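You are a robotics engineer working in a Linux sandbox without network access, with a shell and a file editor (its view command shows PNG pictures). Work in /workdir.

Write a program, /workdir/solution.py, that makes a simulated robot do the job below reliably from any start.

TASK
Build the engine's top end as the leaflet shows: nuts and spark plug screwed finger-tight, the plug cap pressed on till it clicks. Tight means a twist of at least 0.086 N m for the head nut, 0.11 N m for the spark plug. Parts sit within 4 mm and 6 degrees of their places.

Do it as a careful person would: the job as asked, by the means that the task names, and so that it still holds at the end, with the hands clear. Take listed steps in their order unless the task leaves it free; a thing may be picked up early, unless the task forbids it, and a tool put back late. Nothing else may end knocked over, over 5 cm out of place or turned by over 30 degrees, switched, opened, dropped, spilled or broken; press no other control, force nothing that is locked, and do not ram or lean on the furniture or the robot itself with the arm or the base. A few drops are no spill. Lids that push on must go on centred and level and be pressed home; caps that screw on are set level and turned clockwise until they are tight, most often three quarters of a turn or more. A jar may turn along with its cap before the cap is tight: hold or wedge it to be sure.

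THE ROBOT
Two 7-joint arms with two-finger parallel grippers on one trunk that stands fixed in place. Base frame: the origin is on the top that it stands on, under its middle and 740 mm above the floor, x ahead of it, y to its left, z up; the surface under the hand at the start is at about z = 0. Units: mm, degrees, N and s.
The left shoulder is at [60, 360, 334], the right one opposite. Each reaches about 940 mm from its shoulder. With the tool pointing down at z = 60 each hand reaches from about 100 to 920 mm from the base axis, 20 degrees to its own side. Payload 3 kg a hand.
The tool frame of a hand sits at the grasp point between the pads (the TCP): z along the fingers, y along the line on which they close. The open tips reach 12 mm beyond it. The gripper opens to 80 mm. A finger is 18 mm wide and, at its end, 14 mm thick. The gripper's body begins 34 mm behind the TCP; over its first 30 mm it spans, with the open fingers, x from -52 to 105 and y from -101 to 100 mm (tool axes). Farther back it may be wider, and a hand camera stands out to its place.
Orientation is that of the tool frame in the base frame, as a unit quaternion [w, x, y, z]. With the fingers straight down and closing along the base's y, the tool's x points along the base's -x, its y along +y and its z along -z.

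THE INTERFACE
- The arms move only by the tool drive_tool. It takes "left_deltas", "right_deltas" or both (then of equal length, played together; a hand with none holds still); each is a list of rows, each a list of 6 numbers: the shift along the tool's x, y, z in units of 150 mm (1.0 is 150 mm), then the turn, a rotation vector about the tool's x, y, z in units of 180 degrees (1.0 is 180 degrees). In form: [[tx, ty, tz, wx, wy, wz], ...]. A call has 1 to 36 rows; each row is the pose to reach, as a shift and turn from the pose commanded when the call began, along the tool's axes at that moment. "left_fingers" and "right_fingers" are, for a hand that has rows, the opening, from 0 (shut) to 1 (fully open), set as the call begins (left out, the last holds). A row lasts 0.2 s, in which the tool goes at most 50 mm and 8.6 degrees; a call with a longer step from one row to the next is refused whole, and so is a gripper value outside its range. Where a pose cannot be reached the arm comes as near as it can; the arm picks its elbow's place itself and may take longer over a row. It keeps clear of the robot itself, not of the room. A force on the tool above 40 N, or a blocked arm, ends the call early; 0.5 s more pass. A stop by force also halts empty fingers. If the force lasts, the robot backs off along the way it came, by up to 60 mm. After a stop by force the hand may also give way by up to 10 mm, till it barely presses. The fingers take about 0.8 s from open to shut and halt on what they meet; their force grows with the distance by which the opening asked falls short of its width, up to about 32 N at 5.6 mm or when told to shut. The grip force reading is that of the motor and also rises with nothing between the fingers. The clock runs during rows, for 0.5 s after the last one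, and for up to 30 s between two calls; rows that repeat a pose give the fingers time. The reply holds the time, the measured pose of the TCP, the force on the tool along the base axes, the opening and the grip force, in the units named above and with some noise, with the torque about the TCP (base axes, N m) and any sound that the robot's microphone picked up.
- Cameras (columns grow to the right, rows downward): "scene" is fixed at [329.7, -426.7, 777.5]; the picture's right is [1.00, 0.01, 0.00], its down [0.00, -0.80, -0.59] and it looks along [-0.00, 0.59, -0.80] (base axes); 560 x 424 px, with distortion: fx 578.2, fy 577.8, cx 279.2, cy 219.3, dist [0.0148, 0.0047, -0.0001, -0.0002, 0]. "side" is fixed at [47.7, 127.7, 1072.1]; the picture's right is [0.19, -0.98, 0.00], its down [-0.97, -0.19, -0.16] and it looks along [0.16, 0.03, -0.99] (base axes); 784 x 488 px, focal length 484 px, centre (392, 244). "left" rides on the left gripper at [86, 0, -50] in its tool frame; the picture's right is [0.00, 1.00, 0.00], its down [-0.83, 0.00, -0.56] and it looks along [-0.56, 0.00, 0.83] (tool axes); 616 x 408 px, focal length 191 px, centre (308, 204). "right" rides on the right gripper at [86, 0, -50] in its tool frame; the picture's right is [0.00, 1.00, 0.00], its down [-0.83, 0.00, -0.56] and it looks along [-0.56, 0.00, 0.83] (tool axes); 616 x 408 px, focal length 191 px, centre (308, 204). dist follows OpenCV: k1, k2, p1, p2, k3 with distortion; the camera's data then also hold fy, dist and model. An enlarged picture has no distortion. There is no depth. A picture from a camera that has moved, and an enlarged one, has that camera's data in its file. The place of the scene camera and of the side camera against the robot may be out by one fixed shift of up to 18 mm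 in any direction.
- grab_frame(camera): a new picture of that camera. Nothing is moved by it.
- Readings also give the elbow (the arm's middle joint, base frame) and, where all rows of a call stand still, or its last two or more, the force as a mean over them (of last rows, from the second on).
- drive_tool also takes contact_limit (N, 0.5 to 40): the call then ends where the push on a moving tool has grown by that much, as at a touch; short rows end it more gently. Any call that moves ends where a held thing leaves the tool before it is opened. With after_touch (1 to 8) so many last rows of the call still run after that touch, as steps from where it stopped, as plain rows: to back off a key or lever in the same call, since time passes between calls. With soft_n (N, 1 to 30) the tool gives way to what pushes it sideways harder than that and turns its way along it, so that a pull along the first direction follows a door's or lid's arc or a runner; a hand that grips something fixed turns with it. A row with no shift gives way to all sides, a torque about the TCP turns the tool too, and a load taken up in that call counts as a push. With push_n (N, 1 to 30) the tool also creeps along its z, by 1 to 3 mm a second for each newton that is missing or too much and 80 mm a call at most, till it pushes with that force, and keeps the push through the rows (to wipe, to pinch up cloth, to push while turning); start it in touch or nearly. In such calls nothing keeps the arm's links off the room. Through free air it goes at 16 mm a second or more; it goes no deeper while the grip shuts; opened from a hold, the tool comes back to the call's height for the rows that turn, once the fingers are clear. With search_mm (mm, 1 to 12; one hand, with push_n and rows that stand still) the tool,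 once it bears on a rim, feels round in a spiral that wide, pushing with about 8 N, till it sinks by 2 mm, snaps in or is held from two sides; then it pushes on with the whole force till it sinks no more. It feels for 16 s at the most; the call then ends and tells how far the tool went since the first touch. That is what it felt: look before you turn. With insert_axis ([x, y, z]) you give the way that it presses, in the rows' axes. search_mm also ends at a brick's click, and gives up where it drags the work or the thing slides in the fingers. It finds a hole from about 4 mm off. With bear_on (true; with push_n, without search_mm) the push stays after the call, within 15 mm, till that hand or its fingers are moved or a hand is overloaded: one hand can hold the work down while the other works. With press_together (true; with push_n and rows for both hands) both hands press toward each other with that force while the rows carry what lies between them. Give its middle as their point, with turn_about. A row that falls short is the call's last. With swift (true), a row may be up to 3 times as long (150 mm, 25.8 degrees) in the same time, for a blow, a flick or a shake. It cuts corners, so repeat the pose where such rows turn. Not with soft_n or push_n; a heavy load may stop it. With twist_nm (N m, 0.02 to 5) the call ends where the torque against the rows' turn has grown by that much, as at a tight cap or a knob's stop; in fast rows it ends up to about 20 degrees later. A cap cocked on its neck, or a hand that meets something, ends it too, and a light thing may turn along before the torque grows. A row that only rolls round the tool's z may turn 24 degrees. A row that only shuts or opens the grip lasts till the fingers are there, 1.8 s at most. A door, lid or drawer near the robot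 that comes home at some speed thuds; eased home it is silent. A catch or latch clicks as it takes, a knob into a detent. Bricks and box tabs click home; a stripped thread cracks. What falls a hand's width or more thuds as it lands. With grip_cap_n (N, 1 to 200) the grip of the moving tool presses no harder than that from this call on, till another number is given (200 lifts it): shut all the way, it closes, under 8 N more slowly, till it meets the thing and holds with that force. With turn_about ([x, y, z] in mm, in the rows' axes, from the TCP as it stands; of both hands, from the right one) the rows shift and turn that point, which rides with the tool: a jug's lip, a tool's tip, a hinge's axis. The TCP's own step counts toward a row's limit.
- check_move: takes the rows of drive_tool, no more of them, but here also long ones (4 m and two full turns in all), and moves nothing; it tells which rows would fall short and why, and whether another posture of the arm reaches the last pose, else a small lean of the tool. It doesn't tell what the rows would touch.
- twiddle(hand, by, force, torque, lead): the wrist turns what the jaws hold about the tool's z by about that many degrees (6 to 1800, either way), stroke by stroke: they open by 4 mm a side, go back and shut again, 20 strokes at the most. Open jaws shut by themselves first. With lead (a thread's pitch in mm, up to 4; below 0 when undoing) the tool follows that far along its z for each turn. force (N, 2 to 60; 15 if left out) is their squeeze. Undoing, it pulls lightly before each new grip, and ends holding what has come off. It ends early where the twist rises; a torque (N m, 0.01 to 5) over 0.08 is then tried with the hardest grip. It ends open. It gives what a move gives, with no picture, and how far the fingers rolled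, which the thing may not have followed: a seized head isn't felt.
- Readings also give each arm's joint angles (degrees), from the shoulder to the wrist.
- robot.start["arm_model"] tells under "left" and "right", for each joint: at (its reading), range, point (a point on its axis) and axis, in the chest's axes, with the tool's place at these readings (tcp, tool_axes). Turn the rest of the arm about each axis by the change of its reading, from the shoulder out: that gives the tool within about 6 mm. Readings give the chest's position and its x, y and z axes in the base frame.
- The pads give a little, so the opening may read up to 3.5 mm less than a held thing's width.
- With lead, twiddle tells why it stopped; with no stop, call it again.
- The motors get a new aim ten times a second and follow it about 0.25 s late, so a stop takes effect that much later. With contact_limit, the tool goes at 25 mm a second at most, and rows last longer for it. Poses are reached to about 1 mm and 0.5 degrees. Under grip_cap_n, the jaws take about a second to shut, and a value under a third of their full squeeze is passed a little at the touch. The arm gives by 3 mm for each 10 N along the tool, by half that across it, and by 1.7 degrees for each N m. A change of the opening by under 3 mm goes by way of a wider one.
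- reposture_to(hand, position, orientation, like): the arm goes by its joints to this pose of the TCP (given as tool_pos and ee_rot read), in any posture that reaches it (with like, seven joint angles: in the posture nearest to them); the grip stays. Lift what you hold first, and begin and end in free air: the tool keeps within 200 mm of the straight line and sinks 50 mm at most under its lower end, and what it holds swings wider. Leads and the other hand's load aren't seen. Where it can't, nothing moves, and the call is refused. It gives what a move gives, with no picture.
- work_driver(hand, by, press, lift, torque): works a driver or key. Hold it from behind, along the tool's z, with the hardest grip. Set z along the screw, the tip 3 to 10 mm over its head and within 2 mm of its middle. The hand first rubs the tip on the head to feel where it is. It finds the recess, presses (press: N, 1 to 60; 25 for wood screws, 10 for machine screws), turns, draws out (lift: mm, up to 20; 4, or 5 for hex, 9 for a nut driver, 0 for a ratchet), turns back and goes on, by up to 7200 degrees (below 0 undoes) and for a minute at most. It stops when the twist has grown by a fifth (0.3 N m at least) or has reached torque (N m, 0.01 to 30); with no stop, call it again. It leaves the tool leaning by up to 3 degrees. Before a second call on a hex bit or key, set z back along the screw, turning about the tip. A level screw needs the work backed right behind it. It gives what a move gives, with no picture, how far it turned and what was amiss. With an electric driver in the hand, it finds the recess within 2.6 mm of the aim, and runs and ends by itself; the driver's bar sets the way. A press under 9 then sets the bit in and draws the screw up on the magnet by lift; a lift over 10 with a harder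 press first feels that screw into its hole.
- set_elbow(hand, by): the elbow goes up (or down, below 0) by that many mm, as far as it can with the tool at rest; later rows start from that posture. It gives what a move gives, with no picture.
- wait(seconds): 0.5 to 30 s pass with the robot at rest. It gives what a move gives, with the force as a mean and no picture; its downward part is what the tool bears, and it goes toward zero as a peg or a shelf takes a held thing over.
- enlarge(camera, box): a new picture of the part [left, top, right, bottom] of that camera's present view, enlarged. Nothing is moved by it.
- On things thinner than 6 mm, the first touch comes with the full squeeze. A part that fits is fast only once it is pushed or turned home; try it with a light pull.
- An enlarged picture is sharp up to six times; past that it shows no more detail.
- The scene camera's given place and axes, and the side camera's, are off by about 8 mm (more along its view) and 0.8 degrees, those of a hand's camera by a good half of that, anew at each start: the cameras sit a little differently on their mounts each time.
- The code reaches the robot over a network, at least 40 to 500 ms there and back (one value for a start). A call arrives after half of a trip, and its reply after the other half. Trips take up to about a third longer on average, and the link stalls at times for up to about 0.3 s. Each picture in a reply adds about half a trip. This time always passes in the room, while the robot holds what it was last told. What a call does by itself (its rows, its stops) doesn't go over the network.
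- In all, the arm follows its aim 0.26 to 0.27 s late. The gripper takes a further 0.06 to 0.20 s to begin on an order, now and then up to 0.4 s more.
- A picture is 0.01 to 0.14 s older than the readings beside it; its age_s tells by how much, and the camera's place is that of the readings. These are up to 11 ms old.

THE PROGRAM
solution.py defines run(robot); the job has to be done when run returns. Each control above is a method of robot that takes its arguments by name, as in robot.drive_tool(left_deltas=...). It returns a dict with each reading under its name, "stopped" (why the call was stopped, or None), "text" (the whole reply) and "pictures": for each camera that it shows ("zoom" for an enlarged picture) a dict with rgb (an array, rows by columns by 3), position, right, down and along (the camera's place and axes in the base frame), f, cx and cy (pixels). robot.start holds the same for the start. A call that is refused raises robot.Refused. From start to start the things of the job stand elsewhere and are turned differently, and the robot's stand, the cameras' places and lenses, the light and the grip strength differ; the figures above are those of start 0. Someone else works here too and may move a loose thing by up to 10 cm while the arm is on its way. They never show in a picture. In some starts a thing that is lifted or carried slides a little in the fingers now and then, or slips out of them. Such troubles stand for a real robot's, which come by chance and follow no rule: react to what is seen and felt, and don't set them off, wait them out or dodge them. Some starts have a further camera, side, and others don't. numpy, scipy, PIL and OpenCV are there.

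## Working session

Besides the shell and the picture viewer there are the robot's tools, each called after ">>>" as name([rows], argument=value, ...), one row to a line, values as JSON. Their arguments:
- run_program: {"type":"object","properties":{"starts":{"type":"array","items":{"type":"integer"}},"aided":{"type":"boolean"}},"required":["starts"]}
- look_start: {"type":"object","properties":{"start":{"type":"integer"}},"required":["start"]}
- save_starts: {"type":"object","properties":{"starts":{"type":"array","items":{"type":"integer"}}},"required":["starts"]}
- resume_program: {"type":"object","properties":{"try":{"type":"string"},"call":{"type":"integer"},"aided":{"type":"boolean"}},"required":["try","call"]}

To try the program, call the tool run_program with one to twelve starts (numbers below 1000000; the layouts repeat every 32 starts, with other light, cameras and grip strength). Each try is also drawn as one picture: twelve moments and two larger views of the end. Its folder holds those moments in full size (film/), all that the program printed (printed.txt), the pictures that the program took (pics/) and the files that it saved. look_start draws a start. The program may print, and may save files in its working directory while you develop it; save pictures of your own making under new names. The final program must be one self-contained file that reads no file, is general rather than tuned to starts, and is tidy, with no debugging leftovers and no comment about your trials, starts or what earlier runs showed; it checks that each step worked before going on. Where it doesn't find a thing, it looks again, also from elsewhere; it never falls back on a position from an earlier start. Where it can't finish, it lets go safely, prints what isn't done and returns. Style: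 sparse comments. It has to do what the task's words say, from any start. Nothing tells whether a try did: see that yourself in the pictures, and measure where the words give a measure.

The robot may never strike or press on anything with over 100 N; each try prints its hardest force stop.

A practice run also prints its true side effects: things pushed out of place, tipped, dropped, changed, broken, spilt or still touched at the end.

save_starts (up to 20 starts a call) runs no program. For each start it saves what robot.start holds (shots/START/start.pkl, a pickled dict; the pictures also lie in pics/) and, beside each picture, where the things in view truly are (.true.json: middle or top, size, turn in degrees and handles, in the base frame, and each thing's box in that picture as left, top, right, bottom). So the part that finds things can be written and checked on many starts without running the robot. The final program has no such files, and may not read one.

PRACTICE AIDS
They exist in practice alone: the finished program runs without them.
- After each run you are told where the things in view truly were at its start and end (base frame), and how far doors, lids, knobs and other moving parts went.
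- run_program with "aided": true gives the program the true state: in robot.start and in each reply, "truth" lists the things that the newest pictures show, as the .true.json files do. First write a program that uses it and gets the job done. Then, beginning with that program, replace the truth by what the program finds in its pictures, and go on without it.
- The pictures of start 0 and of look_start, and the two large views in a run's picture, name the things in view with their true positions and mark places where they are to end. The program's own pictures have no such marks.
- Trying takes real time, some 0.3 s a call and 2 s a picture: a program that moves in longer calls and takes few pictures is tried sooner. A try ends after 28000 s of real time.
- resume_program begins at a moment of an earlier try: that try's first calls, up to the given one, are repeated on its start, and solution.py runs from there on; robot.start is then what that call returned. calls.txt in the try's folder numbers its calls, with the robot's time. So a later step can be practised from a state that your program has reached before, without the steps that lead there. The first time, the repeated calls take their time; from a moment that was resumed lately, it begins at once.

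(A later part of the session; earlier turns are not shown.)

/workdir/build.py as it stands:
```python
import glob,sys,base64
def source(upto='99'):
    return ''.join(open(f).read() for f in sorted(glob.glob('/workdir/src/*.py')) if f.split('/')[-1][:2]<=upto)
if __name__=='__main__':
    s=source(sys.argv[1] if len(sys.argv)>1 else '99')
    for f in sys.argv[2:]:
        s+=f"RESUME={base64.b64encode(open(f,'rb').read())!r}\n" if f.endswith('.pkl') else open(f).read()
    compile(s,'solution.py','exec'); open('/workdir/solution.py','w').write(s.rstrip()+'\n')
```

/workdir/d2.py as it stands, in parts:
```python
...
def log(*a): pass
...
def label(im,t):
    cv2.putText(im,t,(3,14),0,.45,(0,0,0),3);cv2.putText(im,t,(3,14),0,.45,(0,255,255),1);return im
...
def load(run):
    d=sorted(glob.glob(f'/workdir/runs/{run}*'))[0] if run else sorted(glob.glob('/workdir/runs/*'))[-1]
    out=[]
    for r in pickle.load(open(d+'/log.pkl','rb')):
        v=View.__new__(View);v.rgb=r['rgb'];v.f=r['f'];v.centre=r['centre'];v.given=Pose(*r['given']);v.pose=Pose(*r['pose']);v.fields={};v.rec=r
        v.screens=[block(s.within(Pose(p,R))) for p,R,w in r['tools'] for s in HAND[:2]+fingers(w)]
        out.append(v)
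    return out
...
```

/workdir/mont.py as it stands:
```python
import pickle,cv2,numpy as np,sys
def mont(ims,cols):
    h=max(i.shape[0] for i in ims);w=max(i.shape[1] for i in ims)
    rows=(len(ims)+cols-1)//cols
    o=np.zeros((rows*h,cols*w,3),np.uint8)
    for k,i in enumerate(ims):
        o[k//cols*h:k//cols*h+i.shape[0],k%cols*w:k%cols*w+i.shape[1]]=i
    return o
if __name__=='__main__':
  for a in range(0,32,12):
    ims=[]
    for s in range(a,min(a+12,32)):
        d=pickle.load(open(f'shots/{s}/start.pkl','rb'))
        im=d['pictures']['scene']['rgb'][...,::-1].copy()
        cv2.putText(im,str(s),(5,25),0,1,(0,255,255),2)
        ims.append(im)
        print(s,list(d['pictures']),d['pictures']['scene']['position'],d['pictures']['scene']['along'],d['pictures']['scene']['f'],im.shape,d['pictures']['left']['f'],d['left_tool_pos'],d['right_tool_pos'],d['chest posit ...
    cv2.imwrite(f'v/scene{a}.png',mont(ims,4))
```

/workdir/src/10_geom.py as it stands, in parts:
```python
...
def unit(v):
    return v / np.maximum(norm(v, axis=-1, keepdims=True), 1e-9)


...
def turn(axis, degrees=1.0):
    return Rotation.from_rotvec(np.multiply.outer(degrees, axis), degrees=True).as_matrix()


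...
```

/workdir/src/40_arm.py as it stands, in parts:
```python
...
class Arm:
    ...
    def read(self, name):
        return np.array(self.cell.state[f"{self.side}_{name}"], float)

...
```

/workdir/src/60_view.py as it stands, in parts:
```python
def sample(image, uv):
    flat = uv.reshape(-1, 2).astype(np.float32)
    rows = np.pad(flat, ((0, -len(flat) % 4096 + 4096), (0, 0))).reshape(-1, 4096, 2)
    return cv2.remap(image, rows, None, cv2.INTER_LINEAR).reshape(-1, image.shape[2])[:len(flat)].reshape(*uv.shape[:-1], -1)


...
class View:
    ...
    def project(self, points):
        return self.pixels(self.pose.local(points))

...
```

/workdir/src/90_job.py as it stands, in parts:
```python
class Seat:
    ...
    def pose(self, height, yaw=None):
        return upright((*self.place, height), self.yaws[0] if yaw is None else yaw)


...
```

```bash
cd /workdir && grep -H "inspect" runs/023*/log.txt | cut -c6-200 | sed 's/log.txt//' ; cat > t5.py <<'E'
from d2 import *
import re
ims=[]
for d in sorted(glob.glob('runs/023*')):
    V=load(d.split('/')[1]) if 0 else None
    L=open(d+'/log.txt').read()
    V=load(d.split('/')[1])
    for m in re.finditer(r'p(\d+)\] inspect (dowel|base gasket|head gasket)',L):
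        v=V[int(m[1])-1]
        im=(255*(v.rgb[::-1,::-1,::-1]/255.)**.8).astype('u1')[54:354,158:458].copy()
        ims.append(label(im,d[-7:]+' '+m[2]))
print(len(ims))
cv2.imwrite('v/a.png',mont(ims[:18],6))
E
python3 t5.py
```

```text
023_start0/:[486 507s p18] inspect reed valve -1.00 [-0.22  0.37  0.14] [1.11 1.22 1.29 1.26 1.21 1.14 1.07 1.02 0.5  0.48 0.45 0.37 0.21 0.16 0.16 0.13 0.12]
023_start0/:[817 858s p26] inspect dowel 7.00 [ 0.16 -0.02 -0.11] [-0.23  0.02  0.21  0.29  0.24  0.16  0.17  0.23  0.35  0.48  0.56  0.47  0.21  0.06  0.02 -0.03 -0.04]
023_start12/:[61 100s p14] inspect reed valve -1.00 [-0.31  0.05  0.11] [1.18 1.16 1.23 1.2  1.16 1.11 1.06 1.   0.92 0.43 0.41 0.38 0.22 0.16 0.16 0.2  0.21]
023_start12/:[186 253s p18] inspect dowel -1.00 [ 0.09 -0.28  0.09] [-0.04  0.29  0.43  0.38  0.22 -0.12 -0.37 -0.46 -0.49 -0.47 -0.29 -0.32 -0.32 -0.3  -0.3  -0.31 -0.32]
023_start12/:[356 454s p22] inspect dowel 7.00 [-0.09 -0.27 -0.13] [0.57 0.5  0.35 0.29 0.32 0.34 0.4  0.45 0.49 0.5  0.64 0.53 0.47 0.39 0.32 0.23 0.18]
023_start2/:[74 110s p14] inspect reed valve -1.00 [-0.4  -0.27  0.24] [1.26 1.3  1.4  1.38 1.33 1.26 1.2  1.14 1.1  0.67 0.65 0.63 0.59 0.26 0.2  0.11 0.11]
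023_start2/:[127 182s p18] inspect dowel 0.00 [-0.01 -0.01  0.01] [-0.13  0.14  0.36  0.38  0.3   0.06 -0.15 -0.2  -0.24 -0.29 -0.11 -0.28 -0.34 -0.36 -0.38 -0.44 -0.52]
023_start26/:[60 96s p14] inspect reed valve -1.00 [-0.09 -0.22  0.15] [1.1  1.11 1.22 1.2  1.17 1.12 1.08 1.02 0.94 0.52 0.5  0.26 0.24 0.21 0.17 0.02 0.01]
023_start26/:[102 163s p18] inspect dowel -1.00 [-0.28  0.    0.08] [-0.01  0.29  0.38  0.36  0.2  -0.11 -0.27 -0.32 -0.31 -0.29 -0.07 -0.17 -0.2  -0.19 -0.19 -0.26 -0.33]
023_start26/:[185 266s p22] inspect dowel -3.00 [-0.4   0.05 -0.26] [ 0.48  0.34  0.39  0.41  0.36  0.26  0.07 -0.07 -0.08 -0.05  0.23  0.16  0.16  0.15  0.14  0.14  0.14]
023_start26/:[248 369s p28] inspect base gasket 0.00 [0.28 0.58 0.05] [0.   0.47 0.48 0.52 0.51 0.5  0.49 0.47 0.31 0.31 0.29 0.27 0.25 0.22 0.16 0.16 0.14]
023_start26/:[291 442s p32] inspect barrel 1.00 [-0.81 -0.17 -0.37] [0.76 0.81 0.85 0.88 0.89 0.86 0.81 0.73 0.64 0.53 0.28 0.27 0.26 0.25 0.16 0.19 0.2 ]
023_start26/:[334 503s p36] inspect head gasket 1.00 [ 1.1  -0.44 -0.97] [ 0.    0.73  0.81  0.87  0.88  0.86  0.82  0.76  0.69  0.61  0.17  0.15 -0.07 -0.08 -0.07 -0.05 -0.04]
023_start26/:[375 560s p40] inspect head 1.00 [-0.13 -0.98 -0.09] [0.84 0.96 1.05 1.11 1.12 1.09 1.02 0.91 0.71 0.73 0.74 0.7  0.4  0.4  0.35 0.3  0.29]
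023_start3/:[96 131s p14] inspect reed valve -1.00 [-0.25 -0.14  0.17] [1.03 1.05 1.1  1.09 1.06 1.03 0.99 0.94 0.55 0.49 0.45 0.31 0.27 0.17 0.16 0.14 0.12]
023_start3/:[305 377s p20] inspect dowel -3.00 [-0.32  0.05 -0.18] [ 0.54  0.39  0.29  0.34  0.35  0.31  0.27  0.09  0.01 -0.    0.21  0.2   0.19  0.17  0.12  0.17  0.14]
023_start3/:[409 590s p26] inspect dowel 0.00 [0.41 0.31 0.03] [0.51 0.5  0.49 0.58 0.58 0.53 0.38 0.33 0.23 0.19 0.38 0.27 0.24 0.23 0.19 0.2  0.19]
023_start7/:[70 110s p14] inspect reed valve -1.00 [ 0.23  0.24 -0.21] [1.17 1.19 1.28 1.27 1.25 1.21 1.15 1.11 0.55 0.53 0.27 0.24 0.23 0.22 0.13 0.1  0.1 ]
023_start7/:[285 338s p18] inspect dowel 0.00 [ 0.19 -0.12  0.01] [-0.03  0.25  0.46  0.5   0.44  0.25  0.09  0.03 -0.04 -0.1   0.08 -0.08 -0.15 -0.16 -0.1  -0.11 -0.21]
023_start7/:[337 407s p22] inspect dowel 1.00 [ 0.04 -0.05 -0.05] [ 0.41  0.31  0.36  0.51  0.53  0.42  0.22 -0.07 -0.13 -0.16  0.11  0.1   0.11  0.08  0.03 -0.02 -0.07]
023_start7/:[425 561s p28] inspect base gasket 1.00 [-0.11 -0.41 -0.2 ] [0.   0.66 0.74 0.74 0.74 0.74 0.73 0.71 0.69 0.67 0.23 0.11 0.1  0.08 0.05 0.09 0.08]
023_start7/:[454 620s p32] inspect barrel 0.00 [-0.13  0.01  0.07] [ 0.74  0.91  1.02  1.06  1.02  0.89  0.77  0.66  0.55  0.48  0.52  0.5   0.14 -0.02 -0.02 -0.01 -0.02]
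023_start7/:[506 692s p38] inspect head gasket 0.00 [-0.2  -0.58  0.45] [ 0.    0.7   0.73  0.73  0.7   0.64  0.56  0.53  0.51  0.5   0.35  0.34  0.33  0.32 -0.03 -0.04 -0.03]
023_start7/:[533 737s p42] inspect head 0.00 [-0.23  0.48  0.17] [0.96 1.08 1.19 1.25 1.22 1.1  0.94 0.8  0.69 0.6  0.54 0.34 0.29 0.26 0.24 0.22 0.18]
14
```

View /workdir/v/a.png

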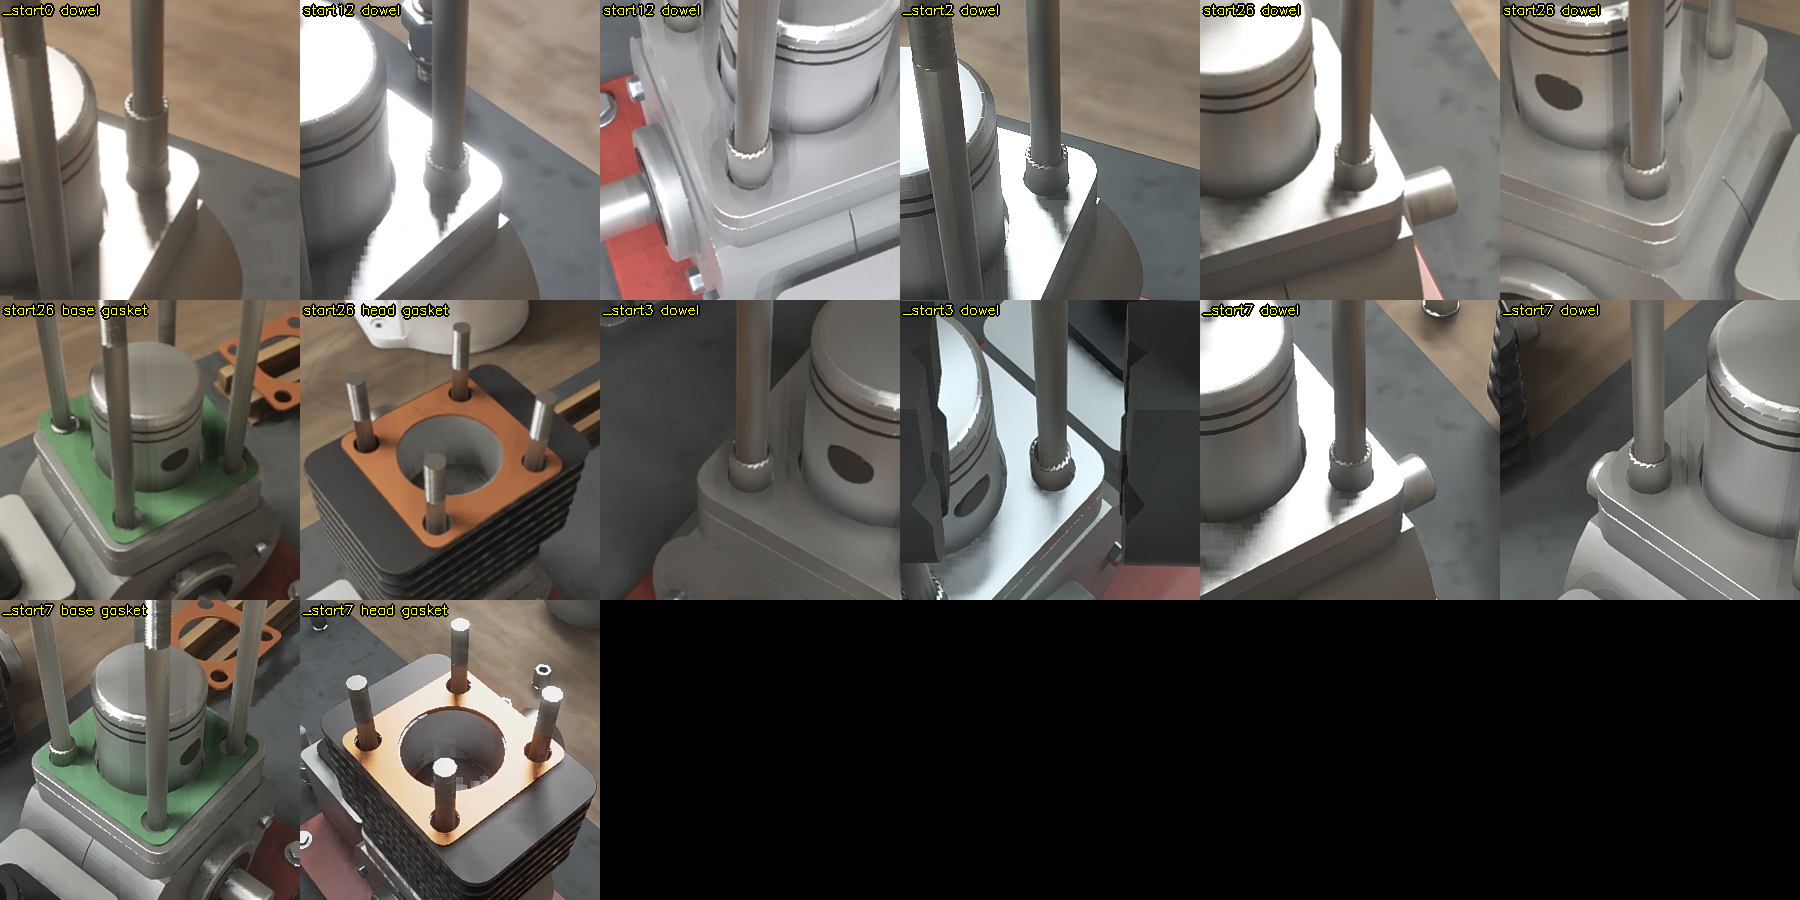

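```bash
cd /workdir && grep -H "truth.*dowel" runs/023*/log.txt | cut -c6-200 | sed 's/log.txt//' ; cat > t5.py <<'E'
from d2 import *
import re
for d in sorted(glob.glob('runs/023*')):
    L=open(d+'/log.txt').read()
    V=load(d.split('/')[1])
    for m in re.finditer(r'p(\d+)\] inspect (dowel) (\S+)',L):
        v=V[int(m[1])-1]
        n,p,R=v.rec['items'][0];p=p-Z*(float(m[3])+93)
        az=np.degrees(np.arctan2(*(v.pose.p-p)[1::-1]))
        hs=np.arange(97,135,.5)
        arc=turn(Z,az+np.linspace(-60,60,15))@(4.6*X)
        I=np.sqrt(sample(v.rgb,v.project(p+arc+hs[:,None,None]*Z)).mean(2)+4)
        e=abs(I[2:]-I[:-2]).mean(1);e=ndimage.uniform_filter1d(e,3)
        print(d[-7:],f'el {np.degrees(np.arcsin(unit(v.pose.p-p-100*Z)[2])):.0f}',' '.join(f'{x*10:2.0f}' for x in e[::2]))
print(' '*13,' '.join(f'{x%100:2.0f}' for x in hs[1:-1][::2]-.5))
E
python3 t5.py
```

```text
023_start0/:[729 742s p21] truth [(' dowel', -23.0, 23.0, 102.0, 179.0, 0), (' dowel', -191.0, -188.0, 9.0, 69.0, 0)]
023_start0/:[817 858s p26] truth [(' dowel', -23.0, 23.0, 102.0, 179.0, 0), (' dowel', -23.0, 23.0, 118.0, -4.0, 0)]
023_start0/:[817 858s p26] truth [(' dowel', -23.0, 23.0, 102.0, 179.0, 0), (' dowel', -23.0, 23.0, 118.0, -4.0, 0)]
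023_start0/:[817 858s p26] truth [(' dowel', -23.0, 23.0, 102.0, 179.0, 0), (' dowel', -23.0, 23.0, 118.0, -4.0, 0)]
023_start0/:[817 858s p26] truth [(' dowel', -23.0, 23.0, 102.0, 179.0, 0), (' dowel', -23.0, 23.0, 118.0, -4.0, 0)]
023_start12/:[186 253s p18] truth [(' dowel', -23.0, 23.0, 101.0, 9.0, 0), (' dowel', 119.0, -360.0, 8.0, 25.0, 0)]
023_start12/:[356 454s p22] truth [(' dowel', -23.0, 23.0, 101.0, 9.0, 0), (' dowel', -23.0, -23.0, 108.0, -3.0, 4)]
023_start2/:[127 182s p18] truth [(' dowel', -23.0, 23.0, 102.0, 32.0, 0), (' dowel', 100.0, -61.0, 9.0, 122.0, 0)]
023_start2/:[143 201s p20] truth [(' dowel', -23.0, 23.0, 102.0, 32.0, 0), (' dowel', 113.0, -59.0, 6.0, 90.0, 90)]
023_start2/:[181 257s p24] truth [(' dowel', -23.0, 23.0, 102.0, 32.0, 0), (' dowel', -23.0, -23.0, 102.0, -16.0, 0)]
023_start2/:[212 299s p29] truth [(' dowel', -23.0, 23.0, 102.0, 32.0, 0), (' dowel', -23.0, -23.0, 102.0, -16.0, 0)]
023_start26/:[102 163s p18] truth [(' dowel', -23.0, 22.0, 102.0, -4.0, 0), (' dowel', -85.0, -333.0, 9.0, -12.0, 0)]
023_start26/:[185 266s p22] truth [(' dowel', -23.0, 22.0, 102.0, -4.0, 0), (' dowel', -24.0, -24.0, 102.0, 16.0, 0)]
023_start3/:[305 377s p20] truth [(' dowel', -144.0, 96.0, 8.0, 104.0, 0), (' dowel', -23.0, 23.0, 101.0, -12.0, 0)]
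023_start3/:[348 447s p22] truth [(' dowel', -144.0, 96.0, 8.0, 104.0, 0), (' dowel', -23.0, 23.0, 101.0, -12.0, 0)]
023_start3/:[409 590s p26] truth [(' dowel', -23.0, -23.0, 101.0, 150.0, 0), (' dowel', -23.0, 23.0, 101.0, -12.0, 0)]
023_start7/:[285 338s p18] truth [(' dowel', -23.0, 23.0, 102.0, 45.0, 0), (' dowel', 94.0, -7.0, 9.0, 20.0, 0)]
023_start7/:[337 407s p22] truth [(' dowel', -23.0, 23.0, 102.0, 45.0, 0), (' dowel', -23.0, -23.0, 102.0, -94.0, 0)]
_start0 el 50  3  8  5  2  1  1  2  2  1  2  2  3  3  1  1  1  1  1  1  1  1  1  1  1  1  1  3 11 14 13  4  3  5  5  4  1  0
start12 el 51  5  7  3  1  1  2  2  2  2  2  5  8  7  4  2  3  3  5  5  5  2  1  1  1  1  3  4  3  3  3  2  1  1  1  1  2  2
start12 el 65 14 11  6  6  5  4  4  4  3  2  1  1  1  1  1  2  9 17 21 28 12  4  2  2  1  2  3  2  2  1  1  1  1  1  1  1  1
_start2 el 51 15 12  3  2  1  2  3  2  1  2  5 17 21 15  7  6  7  6  3  1  5  6  2  1  2  2  1  1  1  1  1  1  1  1  1  1  1
start26 el 51 18 16  5  3  3  3  3  2  2  3 11 13 16  5  4  4  5  5  3  1  1  1  1  1  2  1  2  2  1  0  0  0  0  0  0  0  0
start26 el 51  3 11 12  4  5  5  4  4  3  2  4 14 22 18  5  2  1  2  1  1  1  1  1  1  1  2  2  1  1  1  1  1  1  1  1  1  1
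_start3 el 51  2  3  8  6  3  3  3  3  3  2  1 10 19 23  8  2  1  2  2  1  1  1  1  0  0  0  0  0  1  0  0  0  0  1  1  3  2
_start3 el 63 24 19  4  3  3  2  2  2  2  2  3 12 22 14 13  8  5  3  3  5  6  7  6  5  3  1  4  4  5  3  2  1  3  3  3  2  1
_start7 el 51  6 19 13  3  2  2  3  2  2  2  4 12 16 11  6  4  5  6  3  2  3  3  4  3  1  1  1  2  1  1  1  1  1  1  3  5  1
_start7 el 51  3 14 11  3  4  4  4  3  3  2  2 17 28 26  7  2  2  4  6  5  3  1  1  1  0  1  1  1  3  2  1  1  0  1  0  1  1
              97 98 99  0  1  2  3  4  5  6  7  8  9 10 11 12 13 14 15 16 17 18 19 20 21 22 23 24 25 26 27 28 29 30 31 32 33
```

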